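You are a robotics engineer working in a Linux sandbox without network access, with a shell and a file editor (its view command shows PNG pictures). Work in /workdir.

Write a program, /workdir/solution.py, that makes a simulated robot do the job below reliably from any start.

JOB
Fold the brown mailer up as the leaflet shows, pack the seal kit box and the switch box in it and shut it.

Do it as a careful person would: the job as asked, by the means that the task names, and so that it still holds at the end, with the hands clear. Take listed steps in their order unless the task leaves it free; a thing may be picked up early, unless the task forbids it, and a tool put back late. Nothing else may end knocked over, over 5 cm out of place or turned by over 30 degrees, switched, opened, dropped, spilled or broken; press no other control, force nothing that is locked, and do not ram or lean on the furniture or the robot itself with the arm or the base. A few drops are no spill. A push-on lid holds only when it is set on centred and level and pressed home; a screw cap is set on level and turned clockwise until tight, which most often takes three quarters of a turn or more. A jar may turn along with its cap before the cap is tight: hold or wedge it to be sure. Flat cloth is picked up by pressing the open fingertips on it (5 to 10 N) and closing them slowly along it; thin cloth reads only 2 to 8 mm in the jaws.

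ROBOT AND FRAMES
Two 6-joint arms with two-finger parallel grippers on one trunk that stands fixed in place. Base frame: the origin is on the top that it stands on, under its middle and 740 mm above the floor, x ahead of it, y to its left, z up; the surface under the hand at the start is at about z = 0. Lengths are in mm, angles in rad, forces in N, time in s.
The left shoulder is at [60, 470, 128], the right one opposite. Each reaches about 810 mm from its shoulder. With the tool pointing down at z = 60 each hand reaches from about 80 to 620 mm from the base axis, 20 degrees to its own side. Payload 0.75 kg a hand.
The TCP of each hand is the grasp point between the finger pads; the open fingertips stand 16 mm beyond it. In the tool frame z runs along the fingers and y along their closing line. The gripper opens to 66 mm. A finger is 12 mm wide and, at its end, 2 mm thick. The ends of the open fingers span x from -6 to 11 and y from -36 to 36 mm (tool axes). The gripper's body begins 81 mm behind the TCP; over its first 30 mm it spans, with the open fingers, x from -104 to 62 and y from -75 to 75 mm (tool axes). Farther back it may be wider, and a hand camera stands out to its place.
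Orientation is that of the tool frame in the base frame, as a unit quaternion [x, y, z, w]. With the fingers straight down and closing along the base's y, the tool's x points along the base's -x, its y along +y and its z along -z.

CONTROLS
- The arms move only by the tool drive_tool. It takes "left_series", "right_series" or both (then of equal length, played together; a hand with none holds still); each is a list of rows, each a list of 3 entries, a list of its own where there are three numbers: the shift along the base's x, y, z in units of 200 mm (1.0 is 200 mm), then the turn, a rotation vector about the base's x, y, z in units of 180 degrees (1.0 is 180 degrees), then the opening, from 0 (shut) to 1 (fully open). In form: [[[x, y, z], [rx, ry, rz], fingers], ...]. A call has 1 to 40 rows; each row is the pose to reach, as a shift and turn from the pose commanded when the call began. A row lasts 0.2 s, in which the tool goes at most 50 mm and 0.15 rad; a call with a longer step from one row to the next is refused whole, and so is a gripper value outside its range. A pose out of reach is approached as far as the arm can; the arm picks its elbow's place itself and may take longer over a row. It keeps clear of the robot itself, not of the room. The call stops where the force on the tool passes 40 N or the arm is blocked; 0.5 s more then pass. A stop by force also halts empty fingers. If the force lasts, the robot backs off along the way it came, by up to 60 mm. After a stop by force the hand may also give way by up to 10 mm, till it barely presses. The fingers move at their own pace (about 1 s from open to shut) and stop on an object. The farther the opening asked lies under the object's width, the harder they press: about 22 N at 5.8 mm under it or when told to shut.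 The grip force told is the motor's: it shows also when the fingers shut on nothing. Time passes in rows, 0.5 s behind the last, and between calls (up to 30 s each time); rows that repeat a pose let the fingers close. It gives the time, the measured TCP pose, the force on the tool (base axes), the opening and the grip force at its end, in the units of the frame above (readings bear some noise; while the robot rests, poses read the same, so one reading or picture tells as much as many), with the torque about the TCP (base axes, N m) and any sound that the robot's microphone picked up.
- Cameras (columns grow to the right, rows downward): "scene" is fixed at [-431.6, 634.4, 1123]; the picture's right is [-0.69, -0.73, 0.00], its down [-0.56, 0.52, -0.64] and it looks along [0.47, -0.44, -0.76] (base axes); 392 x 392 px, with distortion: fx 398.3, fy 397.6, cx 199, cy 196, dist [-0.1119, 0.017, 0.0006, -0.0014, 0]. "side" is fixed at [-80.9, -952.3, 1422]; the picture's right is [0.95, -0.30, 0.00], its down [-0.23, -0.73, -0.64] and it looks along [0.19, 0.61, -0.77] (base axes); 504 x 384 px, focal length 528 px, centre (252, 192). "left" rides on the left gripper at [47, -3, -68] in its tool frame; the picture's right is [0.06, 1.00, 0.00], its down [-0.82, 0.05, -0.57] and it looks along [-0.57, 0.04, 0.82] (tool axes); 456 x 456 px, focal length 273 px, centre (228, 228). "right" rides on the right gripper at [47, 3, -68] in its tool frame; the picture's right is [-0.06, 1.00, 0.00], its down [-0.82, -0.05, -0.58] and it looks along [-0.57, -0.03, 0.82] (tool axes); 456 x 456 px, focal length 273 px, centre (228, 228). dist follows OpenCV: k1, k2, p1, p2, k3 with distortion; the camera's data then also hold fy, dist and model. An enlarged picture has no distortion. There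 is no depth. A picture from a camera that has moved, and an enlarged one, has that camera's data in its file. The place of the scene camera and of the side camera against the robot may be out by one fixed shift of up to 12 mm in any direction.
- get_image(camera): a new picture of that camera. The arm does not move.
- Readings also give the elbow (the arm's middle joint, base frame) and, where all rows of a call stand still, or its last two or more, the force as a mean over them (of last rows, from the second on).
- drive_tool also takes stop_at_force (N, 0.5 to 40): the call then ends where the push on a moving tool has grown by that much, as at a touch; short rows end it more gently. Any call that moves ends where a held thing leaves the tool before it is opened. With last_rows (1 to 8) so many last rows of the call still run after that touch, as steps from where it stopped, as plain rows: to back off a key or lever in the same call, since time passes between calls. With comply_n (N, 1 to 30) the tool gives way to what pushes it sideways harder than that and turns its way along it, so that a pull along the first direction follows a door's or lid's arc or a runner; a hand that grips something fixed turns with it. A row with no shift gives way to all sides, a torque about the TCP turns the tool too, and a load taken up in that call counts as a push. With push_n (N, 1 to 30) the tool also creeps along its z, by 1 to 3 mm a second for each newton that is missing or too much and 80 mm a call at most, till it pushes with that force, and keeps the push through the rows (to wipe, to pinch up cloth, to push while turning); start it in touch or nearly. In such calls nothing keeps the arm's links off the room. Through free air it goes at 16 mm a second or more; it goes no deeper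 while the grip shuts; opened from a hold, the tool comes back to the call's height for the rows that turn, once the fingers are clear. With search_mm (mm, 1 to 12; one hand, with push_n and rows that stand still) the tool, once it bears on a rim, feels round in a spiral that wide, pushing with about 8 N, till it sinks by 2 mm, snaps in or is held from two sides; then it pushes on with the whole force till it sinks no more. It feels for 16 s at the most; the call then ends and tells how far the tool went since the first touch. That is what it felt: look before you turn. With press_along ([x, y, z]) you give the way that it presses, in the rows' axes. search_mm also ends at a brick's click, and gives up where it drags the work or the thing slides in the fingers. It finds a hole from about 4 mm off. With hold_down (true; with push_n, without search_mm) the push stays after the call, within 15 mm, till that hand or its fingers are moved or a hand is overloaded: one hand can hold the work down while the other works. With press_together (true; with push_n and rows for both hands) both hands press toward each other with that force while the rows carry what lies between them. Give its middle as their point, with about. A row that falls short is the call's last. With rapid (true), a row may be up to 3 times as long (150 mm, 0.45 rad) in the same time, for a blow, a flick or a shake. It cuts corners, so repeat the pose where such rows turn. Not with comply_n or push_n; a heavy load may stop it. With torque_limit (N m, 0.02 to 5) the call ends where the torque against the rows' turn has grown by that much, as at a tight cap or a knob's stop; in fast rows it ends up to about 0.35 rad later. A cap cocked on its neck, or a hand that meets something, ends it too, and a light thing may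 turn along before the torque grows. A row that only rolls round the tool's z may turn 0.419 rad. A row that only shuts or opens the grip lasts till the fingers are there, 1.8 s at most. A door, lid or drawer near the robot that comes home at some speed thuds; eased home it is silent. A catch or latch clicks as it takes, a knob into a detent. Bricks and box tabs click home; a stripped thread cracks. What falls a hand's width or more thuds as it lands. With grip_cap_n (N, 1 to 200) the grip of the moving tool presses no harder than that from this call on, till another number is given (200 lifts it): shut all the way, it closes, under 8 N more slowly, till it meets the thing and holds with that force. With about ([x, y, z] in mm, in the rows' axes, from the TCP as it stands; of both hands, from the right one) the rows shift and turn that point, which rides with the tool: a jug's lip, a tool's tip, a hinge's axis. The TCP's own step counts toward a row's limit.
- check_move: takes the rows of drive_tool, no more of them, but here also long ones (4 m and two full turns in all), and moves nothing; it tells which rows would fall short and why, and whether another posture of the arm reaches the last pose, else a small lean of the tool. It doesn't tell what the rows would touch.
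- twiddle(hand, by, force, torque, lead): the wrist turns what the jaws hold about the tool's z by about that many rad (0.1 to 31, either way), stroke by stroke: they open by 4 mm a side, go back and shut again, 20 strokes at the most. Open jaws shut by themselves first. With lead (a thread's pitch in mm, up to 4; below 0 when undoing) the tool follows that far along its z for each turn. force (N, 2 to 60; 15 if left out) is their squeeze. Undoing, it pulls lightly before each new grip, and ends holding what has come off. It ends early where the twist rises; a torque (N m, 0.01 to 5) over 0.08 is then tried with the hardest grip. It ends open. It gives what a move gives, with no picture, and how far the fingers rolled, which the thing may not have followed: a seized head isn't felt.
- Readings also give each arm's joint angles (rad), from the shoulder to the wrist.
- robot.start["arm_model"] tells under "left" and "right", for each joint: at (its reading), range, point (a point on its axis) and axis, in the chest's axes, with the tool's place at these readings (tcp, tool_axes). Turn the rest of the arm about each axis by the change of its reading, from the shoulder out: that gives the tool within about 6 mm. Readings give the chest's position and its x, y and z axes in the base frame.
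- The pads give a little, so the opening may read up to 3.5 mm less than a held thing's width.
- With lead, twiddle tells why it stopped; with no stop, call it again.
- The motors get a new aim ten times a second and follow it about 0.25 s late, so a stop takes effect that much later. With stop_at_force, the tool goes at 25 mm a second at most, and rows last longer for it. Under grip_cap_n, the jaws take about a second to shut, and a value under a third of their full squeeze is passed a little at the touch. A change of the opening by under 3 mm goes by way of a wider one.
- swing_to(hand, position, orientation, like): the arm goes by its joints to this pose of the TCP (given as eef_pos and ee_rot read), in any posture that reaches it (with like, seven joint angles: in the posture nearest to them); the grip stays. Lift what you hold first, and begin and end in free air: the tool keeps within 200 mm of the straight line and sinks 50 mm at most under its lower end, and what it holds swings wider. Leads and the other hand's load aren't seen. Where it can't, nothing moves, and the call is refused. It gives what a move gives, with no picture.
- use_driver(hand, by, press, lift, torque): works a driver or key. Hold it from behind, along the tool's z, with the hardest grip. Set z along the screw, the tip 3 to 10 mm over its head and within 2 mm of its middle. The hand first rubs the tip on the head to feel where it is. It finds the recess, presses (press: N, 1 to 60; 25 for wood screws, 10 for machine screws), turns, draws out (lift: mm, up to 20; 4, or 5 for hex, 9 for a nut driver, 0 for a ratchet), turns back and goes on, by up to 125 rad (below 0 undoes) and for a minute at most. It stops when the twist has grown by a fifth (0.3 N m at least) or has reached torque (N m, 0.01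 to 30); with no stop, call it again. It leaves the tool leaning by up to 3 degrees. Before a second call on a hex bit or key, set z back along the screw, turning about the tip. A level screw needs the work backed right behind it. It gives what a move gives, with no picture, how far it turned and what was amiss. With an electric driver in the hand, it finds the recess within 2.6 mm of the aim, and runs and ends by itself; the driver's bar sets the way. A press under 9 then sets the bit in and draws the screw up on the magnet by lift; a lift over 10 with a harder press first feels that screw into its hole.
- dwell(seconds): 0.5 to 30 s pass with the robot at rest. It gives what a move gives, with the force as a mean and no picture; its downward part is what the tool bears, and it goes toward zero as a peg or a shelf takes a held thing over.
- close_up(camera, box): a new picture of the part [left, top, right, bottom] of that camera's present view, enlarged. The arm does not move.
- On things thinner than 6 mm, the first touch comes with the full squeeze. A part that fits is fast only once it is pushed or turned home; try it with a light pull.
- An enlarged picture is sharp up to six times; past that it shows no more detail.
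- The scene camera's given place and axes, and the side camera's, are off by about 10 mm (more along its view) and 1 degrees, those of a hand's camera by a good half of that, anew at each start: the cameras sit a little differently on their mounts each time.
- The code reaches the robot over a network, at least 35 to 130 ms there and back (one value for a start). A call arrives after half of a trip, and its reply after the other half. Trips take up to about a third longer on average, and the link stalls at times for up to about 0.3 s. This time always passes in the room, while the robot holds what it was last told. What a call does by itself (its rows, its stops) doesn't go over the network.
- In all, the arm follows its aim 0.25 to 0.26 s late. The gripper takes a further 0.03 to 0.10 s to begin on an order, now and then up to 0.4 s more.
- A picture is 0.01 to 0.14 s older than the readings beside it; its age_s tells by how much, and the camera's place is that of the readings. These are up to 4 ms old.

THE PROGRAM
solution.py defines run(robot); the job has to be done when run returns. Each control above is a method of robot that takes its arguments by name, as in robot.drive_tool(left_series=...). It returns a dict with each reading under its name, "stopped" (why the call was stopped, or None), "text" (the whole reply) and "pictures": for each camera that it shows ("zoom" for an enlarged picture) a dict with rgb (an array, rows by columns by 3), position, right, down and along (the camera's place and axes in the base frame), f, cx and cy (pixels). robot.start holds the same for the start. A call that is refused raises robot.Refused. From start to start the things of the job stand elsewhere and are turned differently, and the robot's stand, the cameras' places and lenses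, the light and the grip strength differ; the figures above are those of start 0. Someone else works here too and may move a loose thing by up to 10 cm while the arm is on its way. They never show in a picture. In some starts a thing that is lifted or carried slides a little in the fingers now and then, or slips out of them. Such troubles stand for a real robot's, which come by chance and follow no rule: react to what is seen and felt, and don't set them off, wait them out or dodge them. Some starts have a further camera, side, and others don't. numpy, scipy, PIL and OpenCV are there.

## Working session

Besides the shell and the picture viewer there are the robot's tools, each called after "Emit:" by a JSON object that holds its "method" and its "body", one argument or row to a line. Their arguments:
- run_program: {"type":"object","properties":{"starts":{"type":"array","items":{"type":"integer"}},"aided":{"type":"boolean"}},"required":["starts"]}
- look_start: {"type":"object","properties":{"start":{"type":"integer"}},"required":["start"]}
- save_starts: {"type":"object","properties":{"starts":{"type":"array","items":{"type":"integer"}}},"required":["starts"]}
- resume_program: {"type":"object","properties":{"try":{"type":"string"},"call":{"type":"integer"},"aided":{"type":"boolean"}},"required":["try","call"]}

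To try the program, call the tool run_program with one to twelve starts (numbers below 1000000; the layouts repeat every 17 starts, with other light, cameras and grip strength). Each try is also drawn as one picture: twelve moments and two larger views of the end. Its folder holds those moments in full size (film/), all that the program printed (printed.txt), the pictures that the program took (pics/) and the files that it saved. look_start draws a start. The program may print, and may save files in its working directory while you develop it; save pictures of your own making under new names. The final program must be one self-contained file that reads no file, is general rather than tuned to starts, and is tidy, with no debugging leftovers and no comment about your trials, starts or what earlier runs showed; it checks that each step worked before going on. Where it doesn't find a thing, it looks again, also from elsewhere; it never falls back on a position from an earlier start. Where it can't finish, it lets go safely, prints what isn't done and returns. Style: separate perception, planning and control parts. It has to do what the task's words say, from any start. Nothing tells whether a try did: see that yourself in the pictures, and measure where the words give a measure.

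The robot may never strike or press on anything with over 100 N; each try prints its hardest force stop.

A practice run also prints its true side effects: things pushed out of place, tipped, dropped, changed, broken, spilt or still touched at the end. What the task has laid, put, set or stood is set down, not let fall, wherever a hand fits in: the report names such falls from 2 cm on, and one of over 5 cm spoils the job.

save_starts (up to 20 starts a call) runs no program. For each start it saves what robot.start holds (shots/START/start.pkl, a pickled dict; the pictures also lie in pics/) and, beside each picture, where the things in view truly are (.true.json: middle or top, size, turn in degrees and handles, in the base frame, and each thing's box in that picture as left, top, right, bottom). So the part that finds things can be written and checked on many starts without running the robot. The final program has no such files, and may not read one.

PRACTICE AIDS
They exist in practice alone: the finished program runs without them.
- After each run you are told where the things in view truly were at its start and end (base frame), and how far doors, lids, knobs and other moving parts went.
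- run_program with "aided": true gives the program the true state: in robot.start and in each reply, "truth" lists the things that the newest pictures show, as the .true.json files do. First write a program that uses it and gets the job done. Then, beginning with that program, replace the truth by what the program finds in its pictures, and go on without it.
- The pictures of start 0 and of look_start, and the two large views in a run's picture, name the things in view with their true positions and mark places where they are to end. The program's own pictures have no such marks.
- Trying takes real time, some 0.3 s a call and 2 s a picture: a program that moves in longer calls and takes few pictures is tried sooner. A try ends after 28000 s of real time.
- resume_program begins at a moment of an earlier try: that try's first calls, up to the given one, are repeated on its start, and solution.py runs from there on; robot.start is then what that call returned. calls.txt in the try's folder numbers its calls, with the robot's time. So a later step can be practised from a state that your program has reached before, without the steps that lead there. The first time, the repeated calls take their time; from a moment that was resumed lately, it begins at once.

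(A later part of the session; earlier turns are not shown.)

```bash
cd /workdir; sed -n 330,621p src/80_job.py; cat dev2/harness.py dev2/x3.py
```

```text
        self.take_hold(plan, ways[0], 30)
        self.expect({ear: 78})
        self.rig.follow(side, ways)
        self.rig.wait(18)
        self.rig.follow(side, fold_ways(self.mailer, grasp, creases, [keys[-1], (min(start[0], 89), 82)]))
        self.let_go(side)
        self.lift_off(OTHER[side])

    def hold_down(self, hand, u, v, newtons=18):
        """Closed fingertips press the mailer onto the table."""
        def path(hand, turn):
            R = aim(UP, (cos(turn), sin(turn), 0))
            return [way(self.mailer.at(u, v, w), R, 0, self.mailer) for w in (130, 15, 6, 2)]

        plan = self.choose([(hand, 90 * SIGN[hand] + self.mailer.yaw if abs(v) > 100 else -90 * SIGN[hand])], path)
        ways = path(*plan.option)
        self.rig.grip(hand, 0)
        self.approach(plan, ways[0])
        self.rig.follow(hand, ways)
        self.rig.press(hand, newtons)
        self.rig.follow(hand, ways[-1:])

    def lift_off(self, hand, height=130.0, back=0.0):
        self.rig.press(hand, 0)
        self.rig.follow(hand, [shifted(backed(self.rig.here(hand), back), height * UP)], step=30)

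    def hold_front(self, hand):
        """Pinch the front wall from above, on the hand's own side; gives the waypoint."""
        s = SIGN[hand]

        def path(hand, slant, facing):
            w = pinch_way(self.mailer, Grasp('front', (-WALL_U - 46, 35 * s), 180 - s * slant, facing))
            return [backed(w, 70), w]

        plan = self.choose(product([hand], (15, 25, 35), (1, -1)), path, ['front'])
        w = path(*plan.option)[1]
        self.take_hold(plan, w, 24)
        return w

    def lift_flap(self, side):
        """One hand tips the mailer back, so that the other gets under a flat side flap and bends it up."""
        rig, holder, outward = self.rig, OTHER[side], self.mailer.axes[:, 1] * SIGN[side]

        def path(hand, facing):
            return [roll_way(self.mailer, side, facing, 0, -34, *key) for key in tween(FLAP_UP, 5)]

        plan = self.choose(product([side], (1, -1)), path, [f'{side} inner'])
        ways, edge = path(*plan.option), flap_edge(self.mailer, side, -34)
        under = way((*edge[:2], 4.5), ways[0].R, 0)
        rig.grip(side, 0)
        rig.travel(side, shifted(under, 30 * outward + 50 * UP), plan.flipped, self.mailer)
        rig.follow(side, [shifted(under, 22 * outward + 8 * UP), shifted(under, 14 * outward)])
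        hold = self.hold_front(holder)
        rig.follow(holder, [turned_about(hold, self.mailer.at(WALL_U, 0, 0), self.mailer.axes[:, 1], 10)], step=5)
        rig.follow(side, [shifted(under, -5 * outward), shifted(under, 14 * UP - 6 * outward)], step=6)
        rig.follow(holder, [hold], step=5)
        rig.press(holder, 12)
        rig.follow(holder, [hold])
        self.expect({f'{side} outer': 26})
        rig.follow(side, ways[2:], step=10)
        rig.wait(5)
        rig.follow(side, [shifted(ways[-1], 70 * outward)])
        rig.press(holder, 0)
        self.let_go(holder)

    def brace(self, hand):
        """Bear down on both ears of one side and draw them together: that sets both end walls upright."""
        rig, ears = self.rig, [f'{hand} {end} ear' for end in END]
        upright = self.mailer.bent({'back': 91, 'front': 91, **dict.fromkeys(ears, 87)})

        def path(hand, slope):
            lowering = [brace_way(self.mailer, hand, slope, FULL_GAP, lift) for lift in (60, 8, 0)]
            return lowering + [brace_way(upright, hand, slope, 44)]

        plan = self.choose(product([hand], (4, 7, 10)), path, ears)
        *lowering, first, last = path(*plan.option)
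        rig.open(hand)
        self.approach(plan, lowering[0])
        rig.follow(hand, lowering + [first], step=12)
        rig.press(hand, 14)
        rig.follow(hand, [first])
        for share in (0.25, 0.5, 0.75, 1):
            rig.follow(hand, [shifted(first, share * (last.P - first.P))._replace(gap=first.gap + share * (last.gap - first.gap))],
                       grip_cap_n=200, loose=True)
        return upright

    def hold_side(self, hand):
        """Pinch the finished side wall from above and bear down on it."""
        def path(hand, facing, lean):
            w = clamp_way(self.mailer, hand, facing, lean, -26, 90, 26, 10)
            return [backed(w, 70), w]

        plan = self.choose(product([hand], (1, -1), (-12, -8, 8, 12)), path, [f'{hand} {part}' for part in SIDE_PARTS])
        w = path(*plan.option)[1]
        self.take_hold(plan, w, 30, 10)
        self.rig.press(hand, 14)
        self.rig.follow(hand, [w._replace(gap=0)])

    def roll_wall(self, side):
        """Raise a side wall over the ears, roll its inner half down, and press the tabs into their slots."""
        rig, holder = self.rig, OTHER[side]
        if is_rolled(self.mailer, holder):
            self.hold_side(holder)
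            mailer = self.mailer
        else:
            mailer = self.brace(holder)
        outward = mailer.axes[:, 1] * SIGN[side]

        def leading(grip, keys, step):
            return [roll_way(mailer, side, *grip, *key) for key in tween(keys, step)]

        def closing(grip, step):
            return [roll_down_way(mailer, side, *grip, *key) for key in tween(ROLL_DOWN, step)]

        def path(hand, *grip):
            rocked = clamp_way(side_wall_state(mailer, side, 90, 180), side, *grip, 93, 45, 9)
            return leading(grip, ROLL_UP + ROLL_OVER[1:], 70) + closing(grip, 70) + [rocked]

        plan = self.choose(product([side], [1], range(-16, -5, 2), (-30, -26)), path,
                           [f'{side} {part}' for part in SIDE_PARTS], True)
        grip = plan.option[1:]
        edge = flap_edge(mailer, side, grip[2])
        ways = [w for w in leading(grip, ROLL_UP, 5) if flap_edge(w.mailer, side, 0)[2] > edge[2] - 8]
        ways = ways or leading(grip, ROLL_UP[-1:], 5)
        under = way((*edge[:2], max(edge[2] - 14, 5)), ways[0].R, 0)
        rig.grip(side, 0)
        rig.travel(side, shifted(under, 30 * outward + 50 * UP), plan.flipped, mailer)
        rig.follow(side, [shifted(under, 18 * outward + 3 * UP), shifted(under, 6 * outward), shifted(under, -7 * outward)], step=8)
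        self.expect({f'{side} outer': 50, f'{side} top': 50, f'{side} inner': 40})
        rig.follow(side, ways + leading(grip, ROLL_OVER, 5), step=10, loose=True)
        rig.follow(side, closing(grip, 5), loose=True)
        self.expect({'back': 89, 'front': 89, **{f'{side} {part}': 90 for part in SIDE_PARTS}})
        self.seat_tabs(side, lambda elevation, gap: clamp_way(mailer, side, *grip, elevation, 45, gap), outward)
        rig.press(holder, 0)
        if is_rolled(self.mailer, holder):
            self.let_go(holder, 30)
        else:
            self.lift_off(holder, 60)

    def seat_tabs(self, side, clamp, outward):
        """Rock the squeezing fingers so that the tabs ride over the floor and click into their slots."""
        rig = self.rig
        rig.heard = ''
        rig.grip(side, 0)
        for _ in range(TRIES):
            for elevation in (85, 82, 88, 93):
                if rig.heard.count('click') < 2 and (elevation < 90 or rig.gap(side) < 9.8):
                    rig.follow(side, [clamp(elevation, rig.gap(side))._replace(gap=0)], hold=1, loose=True)
        if rig.gap(side) > 9.8:
            raise Mishap('the inner wall does not close')
        rig.follow(side, [clamp(88, rig.gap(side))._replace(gap=24)], hold=1, loose=True)
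        w = rig.here(side)
        top = way((*(w.P - 2.0 * outward)[:2], WALL_TOP + CARD / 2), w.R, 0)
        rig.follow(side, [shifted(top, 12 * UP)._replace(gap=24)])
        rig.grip(side, 0)
        rig.follow(side, [shifted(top, 3 * UP)])
        rig.press(side, 16)
        rig.follow(side, [top], hold=1)
        self.lift_off(side, 40)

    def steady(self, hand):
        """From the side, closed fingers bear on the top of a side wall, out of the way of wings and lid."""
        s = SIGN[hand]

        def path(hand, slope, facing):
            R = self.mailer.axes @ aim((0, s * cos(slope), sin(slope)), facing * UP)
            return [way(self.mailer.at(-32, 92 * s, WALL_TOP + 6 + lift), R, 0, self.mailer) for lift in (60, 14, 5, 0)]

        plan = self.choose(product([hand], (32, 38), (1, -1)), path, [f'{hand} {part}' for part in SIDE_PARTS])
        ways = path(*plan.option)
        self.rig.grip(hand, 0)
        self.approach(plan, ways[0])
        self.rig.follow(hand, ways)
        self.rig.press(hand, 14)
        self.rig.follow(hand, ways[-1:])

    def bend(self, side, grasps, creases, keys, rest):
        """Pinch a flap of the lid, lead it through the key angles, let the crease set, and bring it to rest."""
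        keys = [[self.mailer[crease] for crease in creases]] + keys

        def path(hand, grasp):
            ways = fold_ways(self.mailer, grasp, creases, keys, 14)
            return [backed(ways[0], 60)] + ways

        self.steady(OTHER[side])
        plan = self.choose(product([side], grasps), path, [grasps[0].panel], True)
        grasp = plan.option[1]
        ways = fold_ways(self.mailer, grasp, creases, keys)
        self.take_hold(plan, ways[0], 30)
        self.expect(dict(zip(creases, rest)))
        self.rig.follow(side, ways)
        self.rig.wait(18)
        self.rig.follow(side, fold_ways(self.mailer, grasp, creases, [keys[-1], rest]))
        self.let_go(side)
        self.lift_off(OTHER[side], 45, 50)

    def fold_wing(self, side):
        grasps = [wing_grasp(side, 80, 44, slant, facing) for slant, facing in product((45, 52, 60), (1, -1))]
        lid = self.mailer['lid']
        self.bend(side, grasps, ('lid', f'{side} wing', 'tuck'), [(max(lid, 12), 90, 0), (max(lid, 22), 155, -12)], (lid + 3, 96, 0))

    def fold_tuck(self):
        side, lid = 'left' if self.mailer.y > 0 else 'right', self.mailer['lid']
        grasps = [tuck_grasp(side, slant, facing) for slant, facing in product((25, 35, 45, 60), (1, -1))]
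        self.bend(side, grasps, ('lid', 'tuck'), [(min(lid + 8, 30), 100)], (min(lid, 35), 60))

    def shut_lid(self):
        """Bring the lid down by its tuck, squeeze the tuck in behind the front wall, and press the lid home."""
        rig, mailer = self.rig, self.mailer
        now = mailer['lid'] + mailer['back'] - 90
        keys = [key for key in tween(TUCKING, 4) if key[0] >= min(now, 50) - 4]

        def path(hand, *grip, every=3):
            ways = [tucking_way(mailer, hand, *grip, *key) for key in keys[::every]]
            return [backed(ways[0], 50)._replace(mailer=mailer)] + ways + [shutting_way(mailer, hand, *grip, *key) for key in SHUTTING]

        plan = self.choose(product(SIGN, (1, -1), (14, 20, 26)), path, ('tuck', 'lid'))
        hand = plan.hand
        self.steady(OTHER[hand])
        above, *ways = path(*plan.option, every=1)[:-len(SHUTTING)]
        rig.grip(hand, above.gap)
        rig.travel(hand, above, plan.flipped, mailer)
        self.expect({'lid': 45, 'tuck': 65})
        for k in range(0, len(ways), 4):
            rig.follow(hand, ways[k:k + 4], step=8, loose=True)
        self.eyes.snap(mailer, 150)
        rig.follow(hand, [shutting_way(mailer, *plan.option, *SHUTTING[0], gap) for (gap,) in tween([[ways[-1].gap], [FULL_GAP]], 5)], loose=True)
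        self.expect({'back': 90, 'lid': 88, 'tuck': 90, 'left wing': 92, 'right wing': 92})
        ways = [shutting_way(mailer, *plan.option, *key) for key in tween(SHUTTING, 3)]
        rig.follow(hand, ways, step=6)
        rig.press(hand, 10)
        rig.follow(hand, ways[-1:])
        self.eyes.snap(mailer, 150)
        rig.wait(30)
        self.lift_off(OTHER[hand], 45, 50)
        self.lift_off(hand, 80)

    def placing_steps(self):
        """The steps that bring the flat blank, and the boxes round it, to where the folding can begin."""
        blank, boxes = self.mailer, self.planner.table.boxes
        table = self.planner.table.without(*boxes)
        if abs(wrapped(blank.yaw)) > 42:
            pivot = turning_pivot(table, blank)
            course = blank.swivelling(pivot, -blank.yaw)
            moving = Step('turning the blank round', False, partial(self.turn_blank, pivot), [])
        else:
            place = starting_place(Planner(self.rig.arms, table), blank)
            course = blank.sliding_to(place)
            moving = Step('sliding the blank into reach', is_at(blank, place, 1, 1), partial(self.slide_mailer, place), [])
        zone = folding_zone(course)
        for name in sorted(boxes, key=lambda name: abs(np.linalg.norm(shoulder_offset(boxes[name])) - 380)):
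            yield Step(f'clearing the {name} away', clearance(boxes[name], zone) > 45, partial(self.clear_away, name, zone), [])
        yield moving

    def steps(self):
        """The steps in their order, each with whether it is done as things now stand."""
        mailer, boxes = self.mailer, self.planner.table.boxes
        if mailer['back'] < 8:
            yield from self.placing_steps()
        shut = mailer['lid'] + mailer['back'] > 174
        for end in END:
            yield Step(f'raising the {end} wall', mailer[end] > 64, partial(self.raise_wall, end),
                       [end] + [f'{side} {end} ear' for side in SIGN])
            move = self.carry_mailer if mailer['front'] > 64 else partial(self.slide_mailer, WORK_PLACE)
            yield Step('bringing the mailer back', is_at(mailer, WORK_PLACE, 36, 12) or mailer['lid'] > 30, move, [])
        for end, side in product(END, SIGN):
            ear = f'{side} {end} ear'
            yield Step(f'folding the {ear} in', mailer[ear] > 62 or is_rolled(mailer, side),
                       partial(self.fold_ear, side, end), [ear])
        for side in SIGN:
            yield Step(f'lifting the {side} flap', flap_edge(mailer, side, 0)[2] > 30 or is_rolled(mailer, side),
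                       partial(self.lift_flap, side), [f'{side} outer'])
        for side in SIGN:
            yield Step(f'rolling the {side} wall', is_rolled(mailer, side), partial(self.roll_wall, side),
                       [f'{side} outer', f'{side} inner'])
        for name in BOX_SIZES:
            yield Step(f'packing the {name}', is_packed(boxes[name], mailer), partial(self.pack, name), [])
        for side in SIGN:
            wing = f'{side} wing'
            yield Step(f'folding the {wing} in', shut or mailer[wing] > 82, partial(self.fold_wing, side), ['lid', wing])
        yield Step('folding the tuck in', mailer['tuck'] > 45, self.fold_tuck, ['lid', 'tuck'])
        yield Step('shutting the lid', shut, self.shut_lid, ['lid', 'tuck'])


def run(robot):
    job = Job(robot)
    try:
        job.get_ready()
        job.work()
    except (Mishap, Unfinished) as trouble:
        job.withdraw()
        print(f'Given up: {trouble}. Not done: {job.remaining()}.')

# ---- practice harness
import pickle,os,time,sys
np.set_printoptions(precision=1,suppress=True,linewidth=200)
TRUTH_NAME={'back':'back wall','front':'front wall','lid':'lid','tuck':'tuck flap'}
for _n in SIGN: TRUTH_NAME.update({_n+' wing':_n+' lid wing',_n+' back ear':_n+' back ear',_n+' front ear':_n+' front ear',_n+' outer':_n+' outer wall',_n+' top':_n+' wall top',_n+' inner':_n+' inner wall'})
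SHORT={n:''.join(w[0] for w in n.split()) if ' ' in n else n[:2] for n in CREASES}
def log(*a):
    with open('log.txt','a') as f: f.write(' '.join(map(str,a))+'\n')
def things(r):
    t=r.get('truth') or []
    if isinstance(t,dict): t=t['things']
    return {x['name'].replace('brown mailer ',''):x for x in t}
def brief(m,ref=None): return 'M(%.0f,%.0f,%.0f) '%(m.x,m.y,m.yaw)+' '.join('%s=%.0f'%(SHORT[n],m[n]) for n in CREASES if (abs(m[n])>2 if ref is None else abs(m[n]-ref[n])>1.5))
class Proxy:
    """counts calls, keeps the newest truth"""
    def __init__(s,robot): s.robot=robot; s.n=0; s.start=robot.start; s.Refused=robot.Refused; s.T={}; s.note(robot.start); s.dry=bool(robot.start.get('dry')); s.shown=None
    def note(s,r):
        T=things(r); s.T.update(T); s.fresh=set(T)
    def __getattr__(s,k):
        f=getattr(s.robot,k)
        def call(**kw):
            s.n+=1
            r=f(**kw); s.note(r); return r
        return call
    def truth(s):
        T=s.T; t=T['brown mailer']; A={n:T[k]['now'] for n,k in TRUTH_NAME.items() if k in T}; yaw=t['yaw']+90
        m=Mailer(*t['centre'][:2],yaw,A); a=[];b=[]
        for n,(u,v) in CENTRE.items():
            k=TRUTH_NAME.get(n,'brown mailer')
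            if k in s.fresh and t['tilt']<1.5: a.append(Mailer(0,0,0,A).point(n,u,v)[:2]); b.append(T[k]['centre'][:2])
        if len(a)>5:
            a=np.array(a); b=np.array(b,float); a0=a-a.mean(0); b0=b-b.mean(0); th=np.arctan2((a0[:,0]*b0[:,1]-a0[:,1]*b0[:,0]).sum(),(a0*b0).sum())
            c=b.mean(0)-rot_z(th)[:2,:2]@a.mean(0)
            if abs(wrapped(np.degrees(th)-yaw))<1: m=m.placed(*c,np.degrees(th))
        return m
CENTRE={'base':(0,0),'back':(95.5,0),'lid':(189.6,0),'tuck':(279.7,0),'front':(-95,0)}
for _n,_s in SIGN.items(): CENTRE.update({_n+' outer':(0,132.4*_s),_n+' top':(0,169.9*_s),_n+' inner':(0,206.5*_s),_n+' wing':(189.6,112.5*_s),_n+' back ear':(94.2,122.6*_s),_n+' front ear':(-94.2,122.6*_s)})
def spy():
    call=Rig.call
    def logged(s,control,hands=(),**kw):
        why=''
        try: call(s,control,hands,**kw)
        except Mishap as e: why=' MISHAP %s'%e; raise
        finally:
            r=s.reading; R=s.robot; txt=''
            for h in hands:
                a=s.arms[h]; P,Q=a.pose(s.joints(h)); P0,Q0=a.pose(a.q)
                txt+=' %s e%.0f/%.0f F%s g%.1f/%.0f'%(h[0],np.linalg.norm(P-P0),np.degrees(np.linalg.norm(rotvec(Q.T@Q0))),str(np.round(r[h+'_wrist_force']).astype(int)).replace('  ',' '),r[h+'_finger_gap'],r[h+'_grip_force'])
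            if 'brown mailer' in R.T and not R.dry:
                m=R.truth(); t=R.T['brown mailer']; txt+=' '+brief(m,R.shown)+(' tilt%d z%d'%(t['tilt'],t['centre'][2]) if t['tilt']>1.5 or t['centre'][2]>3 else ''); R.shown=m
            ex=[l for l in r['text'].split('\n') if l and not l.startswith(('left_','right_','chest','time','stops so')) and 'joints allow' not in l]
            log('%d %.0fs %s%s%s%s'%(R.n,r['time'],control[:2],txt,why,' NOTE %s'%str(ex)[:200] if ex else ''))
    Rig.call=logged
    choose=Planner.choose
    def chosen(s,options,path_of,touched=(),beside_other=False):
        t=time.process_time(); p=choose(s,options,path_of,touched,beside_other)
        if sys._getframe(2).f_code.co_name=='starting_place': return p
        W=s.margins(p.hand,path_of(*p.option),p.flipped,touched,s.other_arm(p.hand) if beside_other else None)
        log('  plan',str(p.option).replace('np.float64','')[:130],'flip' if p.flipped else '','%.0f'%p.margin,{k:int(v) for k,v in sorted(W.items(),key=lambda t:t[1]) if v<15},'%.1fs'%(time.process_time()-t)); return p
    Planner.choose=chosen
def which():
    return int(os.environ['DRY']) if 'DRY' in os.environ else int(os.getcwd().split('start')[-1])
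def diff(m,t,tol=3.5): return 'd(%.1f,%.1f,%.1f) '%(m.x-t.x,m.y-t.y,wrapped(m.yaw-t.yaw))+' '.join('%s=%.0f/%.0f'%(SHORT[n],m[n],t[n]) for n in CREASES if abs(m[n]-t[n])>tol)
print=log
_vinit=View.__init__
def _keep(s,picture,position,axes):
    _vinit(s,picture,position,axes); s.picture=picture
View.__init__=_keep
def pack_views(views): return [dict(png=cv2.imencode('.png',v.picture['rgb'])[1],f=v.f,c=v.centre,position=v.position,axes=v.axes) for v in views]
def state(m): return (m.x,m.y,m.yaw,m.angles)
def snap(s,m,half=170,at=(0,0,50)):
    if not s.rig.robot.dry:
        for c in s.fixed: s.fixed_view(c,m.at(*at)+cuboid((-half*.6,half*.6),(-half*.6,half*.6),(-40,40)))
Eyes.snap=snap
def spy_eyes(R):
    global fitted
    fit=fitted
    def fitted(guesses,views,doubtful):
        t=time.process_time(); m=fit(guesses,views,doubtful); T=R.truth() if R.T else m
        log('  look',brief(m),'|',diff(m,T),'share %.2f %.1fs'%(share_found(m,views),time.process_time()-t))
        pickle.dump(dict(views=pack_views(views),guesses=[state(g) for g in guesses],doubtful=list(doubtful),truth=state(T),fit=state(m)),open('look_%03d.pkl'%R.n,'wb')); return m
    cal=Eyes.calibrate
    def calibrate(s,attempt):
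        t=time.process_time(); m,views=cal(s,attempt); T=R.truth() if R.T else m
        log('  calibrated',brief(m),'|',diff(m,T),list(s.fixed),'%.0fs'%(time.process_time()-t),[np.degrees(a.errors[:6]).round(1) for a in s.rig.arms.values()])
        pickle.dump(dict(views=pack_views(views),blank=state(m),truth=state(T),T=R.T,errors={h:a.errors for h,a in s.rig.arms.items()}),open('calib.pkl','wb')); return m,views
    Eyes.calibrate=calibrate
    global fit_box
    fb=fit_box
    def fit_box(guess,view):
        b=fb(guess,view); t=R.T.get(guess.name)
        log('  box',guess.name,b and '(%.0f,%.0f,%.0f)'%b[1:4],t and b and 'd(%.1f,%.1f,%.1f)'%(b.x-t['centre'][0],b.y-t['centre'][1],wrapped(b.yaw-t['yaw'],180)) or t and t['centre'])
        pickle.dump(dict(views=pack_views([view]),guess=tuple(guess),truth=t),open('box_%03d.pkl'%R.n,'wb')); return b
    global is_elsewhere
    ie=is_elsewhere
    def is_elsewhere(m,views):
        r=ie(m,views)
        if r: log('  ELSEWHERE',brief(m)); pickle.dump(dict(views=pack_views(views),guess=state(m)),open('else_%03d.pkl'%R.n,'wb'))
        return r
class Enough(Exception): pass
def spy_steps(R,until=None):
    att=Job.attempt
    def attempt(s,step):
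        if until and until in step.name: raise Enough
        log('#### %s at call %d'%(step.name,R.n)); keep(s,R); att(s,step)
    Job.attempt=attempt
def dry_eyes(R):
    Eyes.has_moved=lambda s,m:False; Eyes.hand_view=lambda s,h:None; Eyes.fixed_view=lambda s,n,p=None:None
    global fitted,share_found,fit_box,spot_box
    fitted=lambda g,v,d:g[0]; share_found=lambda m,v:1; fit_box=lambda g,v:g
    def spot_box(name,views,cells,floor):
        t=R.T[name]; return TB[0].boxes.get(name) or Box(name,*t['centre'][:2],t['yaw'],0.)
    TB=[]
    def calibrate(s,attempt):
        m=R.truth(); s.survey(0); t=Table.__new__(Table); t.top=(t.CELLS[...,0]>-45).astype(np.uint8); t.heights=np.zeros(t.top.shape); t.boxes={}; L=R.T.get('mailer leaflet')
        if L:
            d=(t.CELLS-L['centre'])@yawed(L['yaw']); t.heights=np.where((abs(d[...,0])<210)&(abs(d[...,1])<97),np.minimum(265,(d[...,1]+100)*2.6),0)
        t.update(); s.planner.table=t; TB.append(t)
        for h in SIGN:
            for q in s.calibration_postures(h,m,14): s.rig.travel_to(h,q,None)
            s.rig.rise(h,.1)
        return m,[]
    Eyes.calibrate=calibrate
def keep(J,R):
    if R.dry: return
    t=J.planner.table
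    pickle.dump(dict(arms={h:dict(vars(a)) for h,a in J.rig.arms.items()},eyes={k:v for k,v in vars(J.eyes).items() if k in('whole','fixed','mounts')},mailer=state(J.mailer),table=(t.top,t.heights,{k:tuple(b) for k,b in t.boxes.items()}),reading={k:v for k,v in J.rig.reading.items() if k!='pictures'},T=R.T),open('state_%03d.pkl'%R.n,'wb'))
def resumed(robot,run,call):
    '''the job as it stood at that call of that try'''
    spy(); d=pickle.load(open('/workdir/runs/%s/state_%03d.pkl'%(run,call),'rb')); R=Proxy(robot); R.n=call; R.T={**d['T'],**R.T}
    R.start=d['reading']; J=Job.__new__(Job); J.rig=Rig(R); J.planner=J.rig.planner; J.guesses=[]; J.zone=None; J.mailer=Mailer(*d['mailer'])
    for h,a in J.rig.arms.items():
        vars(a).update(d['arms'][h])
        if isinstance(a.commanded,tuple): a.commanded=solve_joints(h,*a.commanded,a.q[4]<0)
    J.eyes=Eyes.__new__(Eyes); vars(J.eyes).update(d['eyes'],rig=J.rig,planner=J.planner)
    t=J.planner.table=Table.__new__(Table); t.top,t.heights,b=d['table']; t.boxes={k:Box(*v) for k,v in b.items()}; t.update()
    spy_eyes(R); return J,R
def guarded(f):
    try: f(); log('DONE')
    except Enough: log('ENOUGH')
    except (Mishap,Unfinished) as e: log('FAILED',e)
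    except Exception:
        import traceback; log('CRASH',traceback.format_exc())
def go_on(robot,run,call,until=None):
    J,R=resumed(robot,run,call); spy_steps(R,until); guarded(J.work); return J,R
def staged(robot,until=None):
    spy(); R=Proxy(robot); J=Job(R)
    if R.dry: robot.job=J; dry_eyes(R)
    spy_eyes(R) if not R.dry else None
    spy_steps(R,until)
    guarded(lambda:(J.get_ready(),J.work()))
def run(robot):
    staged(robot)
```

```bash
cd /workdir; cat src/60_vision.py
```

```text
# =============================================================== perception

SLOTS = [rectangle(19.5 * e, 45.5 * e, 89 * s, 94.5 * s) for e in (1, -1) for s in (1, -1)]
BOX_SIZES = {'seal kit box': (100.0, 50.0, 20.0), 'switch box': (85.0, 45.0, 21.0)}
Box = namedtuple('Box', 'name x y yaw floor')
Matches = namedtuple('Matches', 'samples faces pixels normals weights score rims found')


def outline_samples(spacing):
    """Points along all panels' outlines: the panel's number, the place, and the way out of the panel."""
    rows = []
    for number, panel in enumerate(PANELS.values()):
        for outline, sense in [(panel.outline, 1)] + [(slot, -1) for slot in SLOTS if panel.parent is None]:
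            corners = np.array(outline, np.float32)
            sense *= np.sign(cv2.contourArea(corners, oriented=True))
            for a, b in zip(corners, np.roll(corners, -1, 0)):
                count, out = int(np.linalg.norm(b - a) / spacing), sense * unit((b[1] - a[1], a[0] - b[0], 0))
                rows += [(number, *(a + (b - a) * (k + 0.5) / count), CARD / 2, *out) for k in range(count)]
    rows = np.array(rows)
    return rows[:, 0].astype(int), rows[:, 1:4], rows[:, 4:]


def panel_masks():
    masks = np.array([distances == 0 for distances in PANEL_DISTANCES.values()])
    for (u0, v0), _, (u1, v1), _ in np.round(SLOTS).astype(int) + 400:
        masks[0, min(u0, u1):max(u0, u1), min(v0, v1):max(v0, v1)] = False
    return masks


EDGE_PANEL, EDGE_POINT, EDGE_OUT = outline_samples(4.5)
PANEL_MASKS = panel_masks()
FACE_SAMPLES = np.argwhere(PANEL_MASKS[:, ::14, 1::14]) * (1, 14, 14) - (0, 400, 399)


def panel_frames(mailer):
    R, t = zip(*map(mailer.frame, PANELS))
    return np.array(R), np.array(t)


def placed_points(frames, panels, points):
    return np.einsum('nij,nj->ni', frames[0][panels], points) + frames[1][panels]


def face_points(mailer):
    """Points spread over all panels."""
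    flat = np.column_stack([FACE_SAMPLES[:, 1:], np.full(len(FACE_SAMPLES), CARD / 2)])
    return placed_points(panel_frames(mailer), FACE_SAMPLES[:, 0], flat)


def first_hits(frames, origin, through):
    """The first panel on each ray through a point, and how far along it is hit (1 is at the point)."""
    R, t = frames
    start = np.einsum('pj,pjk->pk', origin - t, R)[:, None]
    heading = (through - origin) @ R
    along = (CARD / 2 - start[..., 2]) / (heading[..., 2] + 1e-9)
    u, v = (np.clip(start[..., k] + along * heading[..., k] + 400.5, 0, 799).astype(int) for k in (0, 1))
    along[~PANEL_MASKS[np.arange(len(R))[:, None], u, v] | (along < 0)] = np.inf
    return along.argmin(0), along.min(0)


def box_corners(box):
    length, width, height = BOX_SIZES[box.name]
    corners = cuboid((-length / 2, length / 2), (-width / 2, width / 2), (0, height))
    return corners @ yawed(box.yaw).T + (box.x, box.y, box.floor)


def sampled(picture, pixels, smooth=True):
    where = (pixels if pixels.ndim == 3 else pixels[:, None]).astype(np.float32) - 0.5
    values = cv2.remap(picture, where, None, cv2.INTER_LINEAR if smooth else cv2.INTER_NEAREST)
    return values.reshape(pixels.shape[:-1])


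UNSEEN, TABLE, BROWN, ORANGE, BLUE, PALE = range(6)
BOX_COLOURS = {'seal kit box': ORANGE, 'switch box': BLUE}


class View:
    """A picture, sorted by colour, with the pinhole camera that took it. The robot counts as UNSEEN."""

    def __init__(self, picture, position, axes):
        self.position, self.axes = position, axes
        self.f, self.centre = picture['f'], np.array([picture['cx'], picture['cy']])
        r, g, b = cv2.split(cv2.GaussianBlur(picture['rgb'].astype(np.float32), (0, 0), 0.8))
        self.warmth, self.light = r - b, np.log(r + g + b + 15)
        red, yellow = (r - g) / (r + g + b + 15), (g - b) / (r + g + b + 15)
        self.tints = {ORANGE: red, BLUE: -red - yellow}
        self.kinds = np.full(r.shape, PALE, np.uint8)
        self.kinds[(yellow - red > 0.08) & (yellow > 0.012) & (red < -0.025) & (2 * g - r - b > 20)] = TABLE
        self.kinds[(red > -0.003) & (yellow > 0.04) & (red + yellow > 0.06) & (r - b > 14)] = BROWN
        ruddy = (yellow < 0.72 * red) | (red > np.where(r > 240, 0.08, 0.135))
        self.kinds[(red > 0.06) & (yellow > 0.25 * red) & ruddy] = ORANGE
        self.kinds[(red + yellow < -0.17) & ((b > 70) | (yellow < -0.1))] = BLUE
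        dark = ((self.kinds == PALE) & (r + g + b < 390)).astype(np.uint8)
        dark = cv2.dilate(cv2.morphologyEx(dark, cv2.MORPH_OPEN, np.ones((7, 7))), np.ones((5, 5)))
        self.kinds[dark > 0] = UNSEEN

    def project(self, points):
        local = (points - self.position) @ self.axes
        return np.clip(self.centre + self.f * local[..., :2] / np.maximum(local[..., 2:], 1e-3), -9e3, 9e3)

    def kinds_at(self, points):
        """What the picture shows at each of the points."""
        return sampled(self.kinds, self.project(points), smooth=False)

    def match(self, mailer, reach):
        """Pair the visible edges of a mailer with the nearest edges in the picture, up to `reach` pixels off.

        A rim is an edge with no card behind it; the others show as a change of shade.
        """
        frames = panel_frames(mailer)
        axes, points = frames[0][EDGE_PANEL], placed_points(frames, EDGE_PANEL, EDGE_POINT)
        out, up, sight = np.einsum('nij,nj->ni', axes, EDGE_OUT), axes[:, :, 2], points - self.position
        distance = np.linalg.norm(sight, axis=1)
        across = np.cross(sight, np.cross(up, out))
        across *= (np.sign((across * out).sum(1)) / np.linalg.norm(across, axis=1))[:, None]
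        beside = points + across * (CARD / 2 + 2.5 * distance / self.f)[:, None]
        behind, depth = first_hits(frames, self.position, beside)
        gap, rim = (depth - 1) * distance, np.isinf(depth)
        level = (np.abs((frames[0][behind, :, 2] * up).sum(1)) > 0.85) & (np.abs(gap) < 25)
        seen = ((first_hits(frames, self.position, points)[1] - 1) * distance > -4) & ~level & (gap > -15)
        faces = -np.sign((sight * up).sum(1)) * np.where((sight * out).sum(1) < 0, CARD / 6, CARD / 2)
        pixels = self.project(points + up * faces[:, None])
        seen &= sampled(self.kinds, pixels, smooth=False) != UNSEEN
        samples = np.flatnonzero(seen)
        if not len(samples):
            return Matches(samples, samples, np.zeros((0, 2)), np.zeros((0, 2)), samples, 0.0, samples, samples)
        pixels, rim = pixels[seen], rim[seen]
        along = (self.project(points + np.cross(up, out)) - self.project(points))[seen]
        normals = along[:, ::-1] * (1, -1) / (np.linalg.norm(along, axis=1) + 1e-9)[:, None]
        normals *= np.sign(((self.project(beside) - self.project(points))[seen] * normals).sum(1))[:, None]
        offsets, strength = self.steps(pixels, normals, rim, reach)
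        found = strength > 0.25
        astray = np.isin(sampled(self.kinds, pixels - normals * (reach + 1), smooth=False), (TABLE, PALE))
        gain = strength * np.exp(-(offsets / reach) ** 2)
        score = (np.where(rim, gain - 0.4, 0.6 * gain - 0.15) - 0.6 * (astray & ~found)).sum()
        return Matches(samples[found], faces[seen][found], (pixels + normals * offsets[:, None])[found], normals[found],
                       (strength * np.where(rim, 1.0, 0.3))[found], score, samples[rim], samples[rim & found])

    def steps(self, pixels, normals, rim, reach):
        """The offset and strength (0 to 1) of the likeliest edge on a short line across each pixel."""
        offsets = np.arange(-reach - 3, reach + 4)
        lines = pixels[:, None] + normals[:, None] * offsets[:, None]
        kinds = sampled(self.kinds, lines + normals[:, None] / 2, smooth=False)
        warmth, light = sampled(self.warmth, lines), sampled(self.light, lines)
        fall = np.where(rim[:, None], (warmth[:, 1:-3] - warmth[:, 3:-1]) / 26,
                        np.abs(light[:, 1:-3] - light[:, 3:-1]) / 0.22)
        before, here, after = fall[:, :-2], fall[:, 1:-1], fall[:, 2:]
        inside, outside = kinds[:, :-6], kinds[:, 5:-1]
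        fits = (inside == BROWN) & (outside != UNSEEN) & ((outside != BROWN) == rim[:, None])
        peaks = np.where(fits & (here >= before) & (here >= after), here, 0.0)
        offsets = offsets[3:-3] + 0.5 * (before - after) / np.minimum(before - 2 * here + after, -1e-6)
        best = (np.minimum(peaks, 1.5) * np.exp(-np.minimum(offsets / reach, 9) ** 2)).argmax(1)
        rows = np.arange(len(best))
        return np.clip(offsets[rows, best], -reach, reach), np.minimum(peaks[rows, best], 1.0)

    def misses(self, frames, matches):
        """How far (pixels) each matched edge lies from its partner in the picture."""
        points = EDGE_POINT[matches.samples] + np.outer(matches.faces, UP)
        pixels = self.project(placed_points(frames, EDGE_PANEL[matches.samples], points))
        return ((pixels - matches.pixels) * matches.normals).sum(1)

    def align(self, mailer, slack):
        """Move the camera till the flat blank fits; how well that is known, or None if it does not fit."""
        seen, real = face_points(locate(mailer, [self], 70, 9)), face_points(mailer)
        shown = self.kinds_at(seen) != UNSEEN
        if np.count_nonzero(shown) < 40:
            return None
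        rays = [(points[shown] - self.position) / np.linalg.norm(points[shown] - self.position, axis=1)[:, None]
                for points in (real, seen)]
        self.axes = axes = Rotation.align_vectors(*rays)[0].as_matrix() @ self.axes
        frames, position = panel_frames(mailer), self.position
        spread, x = np.repeat([0.08, slack], 3), np.zeros(6)

        def misses(x):
            self.axes, self.position = rotation(x[:3]) @ axes, position + x[3:]
            return self.misses(frames, matches)

        for reach in (16, 12, 8, 6, 4, 3, 2):
            matches = self.match(mailer, reach)
            x, information = settle(misses, matches.weights, x, np.zeros(6), spread, reach / 3)
            close = np.count_nonzero(np.abs(misses(x)) < 1)
        return information if close > max(60, 0.5 * len(matches.rims)) else None


def settle(misses, weights, x, mean, spread, scale, rounds=2):
    """Robust least squares for x, whose entries may stray from their mean by about their spread.

    Misses well over `scale` hardly count. Gives x and its information matrix.
    """
    for _ in range(rounds):
        r = misses(x)
        J = np.column_stack([(misses(x + step) - r) * 1e3 for step in np.diag(spread / 1e3)])
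        w = weights / (1 + (r / scale) ** 2) ** 2 / scale ** 2
        information = J.T @ (J * w[:, None]) + np.eye(len(x))
        x = x - spread * np.linalg.solve(information, J.T @ (w * r) + (x - mean) / spread)
    return x, information / np.outer(spread, spread)


def sheet(x, y, z):
    return np.stack(np.broadcast_arrays(x[:, None], y[None, :], z), axis=-1)


def locate(mailer, views, shift, turn, cell=5.0):
    """The place, within a shift and turn, where the mailer covers most card and least else."""
    points, n = face_points(mailer.placed(0, 0, 0)), int(shift / cell)
    margin = int(np.hypot(points[:, 0], points[:, 1]).max() / cell) + 2
    offsets, levels = np.arange(-n - margin, n + margin + 1) * cell, np.round(points[:, 2] / 8).astype(int)
    votes = np.array([0, -1, 1, 0, 0, -1], np.float32)
    layers = {k: sum(votes[view.kinds_at(sheet(mailer.x + offsets, mailer.y + offsets, 8.0 * k + 1))] for view in views)
              for k in set(levels)}
    best = (-np.inf,)
    for yaw in mailer.yaw + np.arange(-turn, turn + 1, 3.0):
        cells = np.round(points @ yawed(yaw).T / cell).astype(int) + margin
        score = sum(layers[k][i:i + 2 * n + 1, j:j + 2 * n + 1] for k, (i, j, _) in zip(levels, cells))
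        i, j = np.unravel_index(score.argmax(), score.shape)
        best = max(best, (score[i, j], mailer.x + (i - n) * cell, mailer.y + (j - n) * cell, wrapped(yaw)))
    return mailer.placed(*best[1:])


def refined(mailer, views, reaches):
    """The nearest state of the mailer whose edges lie on those in the pictures."""
    def state(x):
        return Mailer(*x[:3], dict(zip(CREASES, x[3:])))

    def misses(x):
        frames = panel_frames(state(x))
        sunk = np.minimum(placed_points(frames, EDGE_PANEL[::4], EDGE_POINT[::4])[:, 2] - CARD / 2, 0)
        return np.concatenate([view.misses(frames, m) for view, m in zip(views, matches)] + [0.3 * sunk])

    mean = x = np.array([mailer.x, mailer.y, mailer.yaw] + [mailer[name] for name in CREASES])
    spread = np.array([10.0, 10.0, 5.0] + [0.7 if name.endswith('top') else 2.0 for name in CREASES])
    for reach in reaches:
        matches = [view.match(state(x), reach) for view in views]
        weights = np.concatenate([m.weights for m in matches] + [np.full(len(EDGE_PANEL[::4]), 30.0)])
        x, _ = settle(misses, weights, x, mean, spread, reach / 2.5)
    return state(x)


def likeness(mailer, views, reach):
    return sum(view.match(mailer, reach).score for view in views)


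def scanned(mailer, views, crease):
    """The mailer with one crease at the angle that fits the pictures best."""
    step = 3.0 if crease in ('back', 'lid') else 6.0
    states = [mailer] + [mailer.bent({crease: angle}) for angle in np.arange(0, 136, step)]
    return max(states, key=lambda state: likeness(state, views, 6) + 3 * (state is mailer))


def share_found(mailer, views):
    """The share of the mailer's rims that the pictures show where they should be."""
    matches = [view.match(mailer, 3) for view in views]
    return sum(len(m.found) for m in matches) / max(sum(len(m.rims) for m in matches), 60)


def fitted(guesses, views, doubtful):
    """The state of the mailer that the pictures show, sought from the best of some guesses.

    Creases that are nearly flat, or locked by a rolled wall, are taken to be just so unless seen otherwise.
    """
    def improved(state, creases, turn=33):
        state = state.bent({**{name: 0 for name in CREASES if abs(state[name]) < 8}, **dict.fromkeys(locked(state), 90)})
        state = refined(locate(state, views, 120 + turn // 2, turn), views, (10, 6))
        for crease in creases:
            state = scanned(state, views, crease)
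        return refined(state, views, (6, 4, 3, 3))

    def fit(state):
        return likeness(state, views, 4)

    best = max((improved(guess, doubtful) for guess in guesses), key=fit)
    if share_found(best, views) < 0.68:
        best = max(best, *(improved(guess, doubtful, 180) for guess in guesses), key=fit)
    for share in (0.68, 0.68, 0.55):
        if share_found(best, views) < share:
            creases = [name for name in CREASES if share < 0.6 or name not in locked(best)]
            best = max(best, improved(best, creases), key=fit)
    return best


def is_elsewhere(mailer, views):
    other = refined(locate(mailer, views, 120, 33), views, (10, 6, 4))
    far = np.hypot(other.x - mailer.x, other.y - mailer.y) > 14 or abs(wrapped(other.yaw - mailer.yaw)) > 7
    return far and share_found(other, views) > max(0.5, share_found(mailer, views) + 0.2)


def outline_of(view, box):
    """The box as the camera would see it, from 0 to 1."""
    picture = np.zeros(view.kinds.shape, np.uint8)
    corners = np.round((view.project(box_corners(box)) - 0.5) * 16).astype(np.int32)
    cv2.fillConvexPoly(picture, cv2.convexHull(corners), 255, cv2.LINE_AA, 4)
    return picture.astype(np.float32) / 255


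def spot_box(name, views, cells, floor):
    """The cell over which the pictures show most of a box's colour, if any does."""
    kinds = np.array([view.kinds_at(cells + (floor + 18) * UP) for view in views])
    share = (kinds == BOX_COLOURS[name]).sum(0) / ((kinds != UNSEEN).sum(0) + 0.5)
    share = cv2.GaussianBlur(share.astype(np.float32), (0, 0), 20 / np.linalg.norm(cells[1, 0] - cells[0, 0]))
    x, y, _ = cells[np.unravel_index(share.argmax(), share.shape)]
    return Box(name, x, y, 0.0, floor) if share.max() > 0.06 else None


def rim_contrast(view, box):
    """How much of the box's outline has more of its colour just inside than just outside."""
    corners, total = cv2.convexHull(view.project(box_corners(box)).astype(np.float32))[:, 0], 0.0
    for a, b in zip(corners, np.roll(corners, -1, 0)):
        length = min(np.linalg.norm(b - a), 2000)
        pixels, out = np.linspace(a, b, int(length / 2) + 2), (b - a)[::-1] * (1.2, -1.2) / (length + 1e-6)
        inside, outside = (sampled(view.tints[BOX_COLOURS[box.name]], pixels + k * out) for k in (-1, 1))
        total += (np.tanh((inside - outside) / 0.1) * (inside > 0.09)).mean() * length
    return total


def climbed(box, score, steps):
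    for step in steps:
        box = max((box._replace(x=box.x + step * i, y=box.y + step * j, yaw=box.yaw + step * k)
                   for i, j, k in product((0, -1, 1), repeat=3)), key=score)
    return box


def fit_box(guess, view):
    """The box near the guess whose outline best covers its colour, print and glare; None if there is none."""
    colour = BOX_COLOURS[guess.name]
    votes = np.array([0, -1, 0.5 if colour == ORANGE else -1, -1, -1, 0.7], np.float32)
    votes[colour] = 1
    votes = votes[view.kinds]

    def cover(box):
        return float((outline_of(view, box) * votes).sum())

    def contrast(box):
        return rim_contrast(view, box)

    box = climbed(max((guess._replace(yaw=yaw) for yaw in range(0, 180, 10)), key=cover), cover, (12, 12, 8, 8, 4, 4, 2, 2, 1))
    for _ in range(2):
        box = climbed(box, contrast, (1, 0.5))
        box = max((box._replace(x=box.x + d * cos(box.yaw), y=box.y + d * sin(box.yaw)) for d in np.arange(-14, 14.1, 0.5)),
                  key=contrast)
    inside = outline_of(view, box) > 0.5
    return box if inside.any() and votes[inside].mean() > 0.5 and np.mean(view.kinds[inside] == colour) > 0.08 else None


class Table:
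    """The table top and what stands on it, carved out of pictures: space is empty where table shows through it."""
    CELL, TALLEST = 10.0, 290.0
    CELLS = sheet(np.arange(-400, 850, CELL), np.arange(-850, 850, CELL), 0.0)

    def __init__(self, views, blank):
        empty = self.shows_table(views, self.CELLS) | self.near(face_points(blank), 25)
        self.top = np.zeros(empty.shape, np.uint8)
        solid = cv2.morphologyEx(empty.astype(np.uint8), cv2.MORPH_OPEN, np.ones((5, 5)))
        cv2.fillConvexPoly(self.top, cv2.convexHull(cv2.findNonZero(solid)), 1)
        robot = self.near([shoulder(hand) for hand in SIGN], 170) | self.near([(0, 0, 0)], 70)
        standing = cv2.morphologyEx((self.top & ~empty & ~robot).astype(np.uint8), cv2.MORPH_OPEN, np.ones((3, 3))) > 0
        self.heights = np.zeros(empty.shape)
        for z in np.arange(self.CELL, self.TALLEST + 1, self.CELL):
            self.heights[standing] = z
            if standing.any():
                standing[standing] = ~self.shows_table(views, self.CELLS[standing] + z * UP)
        self.lean_leaflet_back(blank)
        self.boxes, self.distances = {}, None
        self.update()

    def lean_leaflet_back(self, blank):
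        """The leaflet, by far the largest thing, leans back from its foot; the pictures cannot show that."""
        _, labels, stats, _ = cv2.connectedComponentsWithStats((self.heights > 0).astype(np.uint8))
        for label in 1 + np.flatnonzero(stats[1:, cv2.CC_STAT_AREA] > 500):
            cells = labels == label
            points = self.CELLS[cells] - blank.at(0, 0, 0)
            bearing = np.degrees(np.arctan2(*points.mean(0)[1::-1]))
            depths = [points @ yawed(bearing + turn)[:, 0] for turn in range(-45, 46)]
            depth = max((d - np.percentile(d, 1) for d in depths), key=lambda d: np.count_nonzero(d < 25))
            self.heights[cells] = np.minimum(self.heights[cells], 15 + 2.2 * np.maximum(depth, 0))

    @staticmethod
    def shows_table(views, points):
        return sum(view.kinds_at(points) == TABLE for view in views) > (len(views) > 12)

    def near(self, points, distance):
        return cKDTree(np.array(points)[:, :2]).query(self.CELLS[..., :2])[0] < distance

    def under(self, box, margin):
        return self.near(surface_points(box_corners(box), 8), margin)

    def note(self, box):
        """A loose box lies here now."""
        self.heights[self.under(box, 35) & (self.heights < 100)] = 0
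        self.boxes[box.name] = box
        self.update()

    def without(self, *names):
        table = copy(self)
        table.boxes = {name: box for name, box in self.boxes.items() if name not in names}
        table.update()
        return table

    def update(self):
        heights = self.heights.copy()
        for box in self.boxes.values():
            heights[self.under(box, 3)] = box_corners(box)[:, 2].max()
        levels = np.arange(0, self.TALLEST + 100, self.CELL)
        self.distances = distance_transform_edt(levels >= heights[..., None]).astype(np.float32) * self.CELL

    def index(self, points):
        return ((points - self.CELLS[0, 0]) / self.CELL).T

    def room(self, points):
        """The least distance from the points to a thing on the table."""
        distances = map_coordinates(self.distances, self.index(points), order=1, mode='nearest')
        return distances.min() - self.CELL / 2 - 0.5 * np.count_nonzero(distances < 2)

    def carries(self, points):
        """Whether the table top lies under all the points."""
        return map_coordinates(self.top, self.index(points)[:2], order=0).all()
```

```bash
cd /workdir; diff /tmp/src_049/70_paths.py src/70_paths.py; diff /tmp/src_049/40_planner.py src/40_planner.py; diff /tmp/src_049/50_motion.py src/50_motion.py; cat tools/st.py
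```

```text
49a50,59
> def least_room(table, states):
>     return min(table.room(face_points(state) + 10 * UP) for state in states)
> 
> 
> def turning_pivot(table, blank):
>     """The point of a blank that lies the wrong way round, about which it turns with the most room."""
>     return max(product((40, 10, 90), (0, -40, 40)),
>                key=lambda pivot: min(least_room(table, blank.swivelling(pivot, -blank.yaw)[2:]), 30))
> 
> 
54,55c64
<         least = min(15.0, planner.table.room(face_points(blank) + 10 * UP) - 2)
<         return (all(planner.table.room(face_points(state) + 10 * UP) > least for state in swept[1:])
---
>         return (least_room(planner.table, swept[1:]) > min(15.0, least_room(planner.table, [blank]) - 2)
59,60c68,69
<     places = [(x, s * y, s * yaw) for s, x, y, yaw in product((1, -1), (80, 105, 130, 155), (90, 125, 160), (5, -8, -20))]
<     places.sort(key=lambda place: len(blank.sliding_to(place, 5)))
---
>     places = [(x, y, blank.yaw) for x in range(60, 201, 20) for y in range(-175, 176, 25)]
>     places.sort(key=lambda place: np.hypot(place[0] - blank.x, place[1] - blank.y))
64c73
<         if margin > (-7 if place == here else -4):
---
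>         if margin > (-7.5 if place == here else -2):
66c75
<         best = max(best, (margin, place))
---
>         best = max(best, (margin + 4 * (place == here), place))
94,100d102
< SIDE_PARTS = ('inner', 'top', 'outer', 'back ear', 'front ear')
< 
< 
< def is_rolled(mailer, side):
<     return mailer[f'{side} outer'] > 82 and mailer[f'{side} top'] + mailer[f'{side} inner'] > 168
< 
< 
119a122,127
> def side_axes(side, facing, lean, elevation):
>     """The hand points in at a side wall. As it comes upright it leans, to keep the wrist off its limit."""
>     R = aim((0, SIGN[side] * cos(elevation), sin(elevation)), (facing, 0, 0))
>     return R @ rot_y(np.radians(lean * np.clip((elevation - 60) / 24, 0, 1)))
> 
> 
124c132
<     R = aim((0, s * cos(elevation), sin(elevation)), (facing, 0, 0)) @ rot_y(np.radians(lean * min(outer / 80, 1)))
---
>     R = side_axes(side, facing, lean, elevation)
131,132c139
<     s = SIGN[side]
<     R = aim((0, s * cos(elevation), sin(elevation)), (facing, 0, 0)) @ rot_y(np.radians(lean))
---
>     s, R = SIGN[side], side_axes(side, facing, lean, elevation)
211,213c218,220
< def folding_zone(blank, place):
<     """The outline of the table's part that the mailer sweeps over till it stands at the work place."""
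<     states = blank.sliding_to(place) + [blank.placed(*WORK_PLACE).bent({'back': 60})]
---
> def folding_zone(course):
>     """The outline of the table's part that the blank sweeps over on its course, and on to the work place."""
>     states = course + [course[0].placed(*WORK_PLACE).bent({'back': 60})]
126a127,147
>     def backed_off(self, hand, q):
>         """q with the hand drawn back along its own length, if the arm can do that."""
>         P, R = linkage(hand, q)[:2]
>         back = solve_joints(hand, P - 70 * R[:, 2], R, q[4] < 0)
>         fits = back is not None and np.abs(back - q).max() < 0.6 and (back > JOINT_LOW).all() and (back < JOINT_HIGH).all()
>         return back if fits else q
> 
>     def routes(self, hand, start, goal):
>         """Ways from one posture to another, the plainest first, each a list of postures with the goal last."""
>         for first, last in ((start, goal), (self.backed_off(hand, start), self.backed_off(hand, goal))):
>             detours = [[]]
>             for height in (340, 440, 520):
>                 a, b = self.raised(hand, first, height), self.raised(hand, last, height)
>                 detours += [[a], [b], [a, b]]
>             for bearing in (0.4, -0.1):
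>                 c, d = (self.raised(hand, q, 480, 330, bearing) for q in (first, last))
>                 detours += [[c, d], [self.raised(hand, first, 480), c, d, self.raised(hand, last, 480)]]
>             for detour in detours:
>                 route = [start, first, *detour, last, goal]
>                 yield [b for a, b in zip(route, route[1:]) if np.abs(b - a).max() > 1e-3]
> 
128c149
<         """Postures to swing through, the goal included, that keep the arm clear on its way there."""
---
>         """Postures to swing through that keep the arm clear; only near its ends may the way be tight."""
134,141c155
<         wanted = min(25.0, clearance(start) - 3, clearance(goal) - 3)
<         routes = [[goal]]
<         for height in (340, 440, 520):
<             a, b = self.raised(hand, start, height), self.raised(hand, goal, height)
<             routes += [[a, goal], [b, goal], [a, b, goal]]
<         for bearing in (0.4, -0.1):
<             c, d = (self.raised(hand, q, 480, 330, bearing) for q in (start, goal))
<             routes += [[c, d, goal], [self.raised(hand, start, 480), c, d, self.raised(hand, goal, 480), goal]]
---
>         ends = [(q, clearance(q) - 3) for q in (start, goal)]
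143,147c157,162
<         for route in routes:
<             least = np.inf
<             for q in tween([start, *route], 0.1)[1:-1]:
<                 least = min(least, clearance(q))
<                 if least <= best[0]:
---
>         for route in self.routes(hand, start, goal):
>             spare = np.inf
>             for q in tween([start, *route], 0.08)[1:-1]:
>                 wanted = min(25.0, *(room + 40 * np.abs(q - end).max() for end, room in ends))
>                 spare = min(spare, clearance(q) - wanted)
>                 if spare <= best[0]:
149c164
<             if least >= wanted:
---
>             if spare >= 0:
151,153c166,168
<             if least > best[0]:
<                 best = (least, route)
<         if best[0] < min(0.0, wanted - 10):
---
>             if spare > best[0]:
>                 best = (spare, route)
>         if best[0] < -20:
# offline: J=load('049_start26',456) gives the job at that state with a kinematic fake robot; ALL[0]=n prints the n best options of each plan
import sys,os,glob
src=''.join(open(f).read() for f in sorted(glob.glob('/workdir/src/*.py')))+open('/workdir/dev2/harness.py').read()
exec(src); os.makedirs('/tmp/st',exist_ok=True); os.chdir('/tmp/st')
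import builtins; log=print=builtins.print
_d=open('/workdir/tools/dry2.py').read(); exec(_d[_d.index('class Fake'):_d.index('R_=Fake()')])
sys.path.insert(0,'/workdir/tools'); from mont import mont as _mont
ALL=[0]; _choose=Planner.choose
def _all(s,options,path_of,touched=(),beside_other=False):
    options=list(options); rows=[]
    if ALL[0]:
        for o in options:
            for f in (False,True):
                W=s.margins(o[0],path_of(*o),f,touched,s.other_arm(o[0]) if beside_other else None); rows.append((s.soft_least(W),o,f,W))
        for m,o,f,W in sorted(rows,key=lambda r:-r[0])[:ALL[0]]: print('    %.0f'%m,str(o).replace('np.float64','')[:110],'flip' if f else '',{k:int(v) for k,v in sorted(W.items(),key=lambda t:t[1]) if v<12})
    return _choose(s,options,path_of,touched,beside_other)
Planner.choose=_all
def load(run,call):
    global spy,spy_eyes
    spy=lambda:None; spy_eyes=lambda R:None
    d=pickle.load(open('/workdir/runs/%s/state_%03d.pkl'%(run,call),'rb'))
    F=Fake.__new__(Fake); F.start=dict(d['reading'],dry=True,truth=[]); F.q={h:np.array(F.start[h+'_joint angles'])[[0,1,3,4,5,6]] for h in SIGN}; F.gap={h:66. for h in SIGN}; F.t=0; F.frames={}
    J,R=resumed(F,run,call); F.job=J; J.fake=F; J.T=d['T']
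    Eyes.has_moved=lambda s,m:False; Eyes.hand_view=lambda s,h:None
    return J
def views_of(d):
    return [View(dict(rgb=cv2.imdecode(v['png'],1),f=v['f'],cx=v['c'][0],cy=v['c'][1]),v['position'],v['axes']) for v in d['views']]
def tried(f,*a):
    try: f(*a)
    except Mishap as e: print('MISHAP',e)
```

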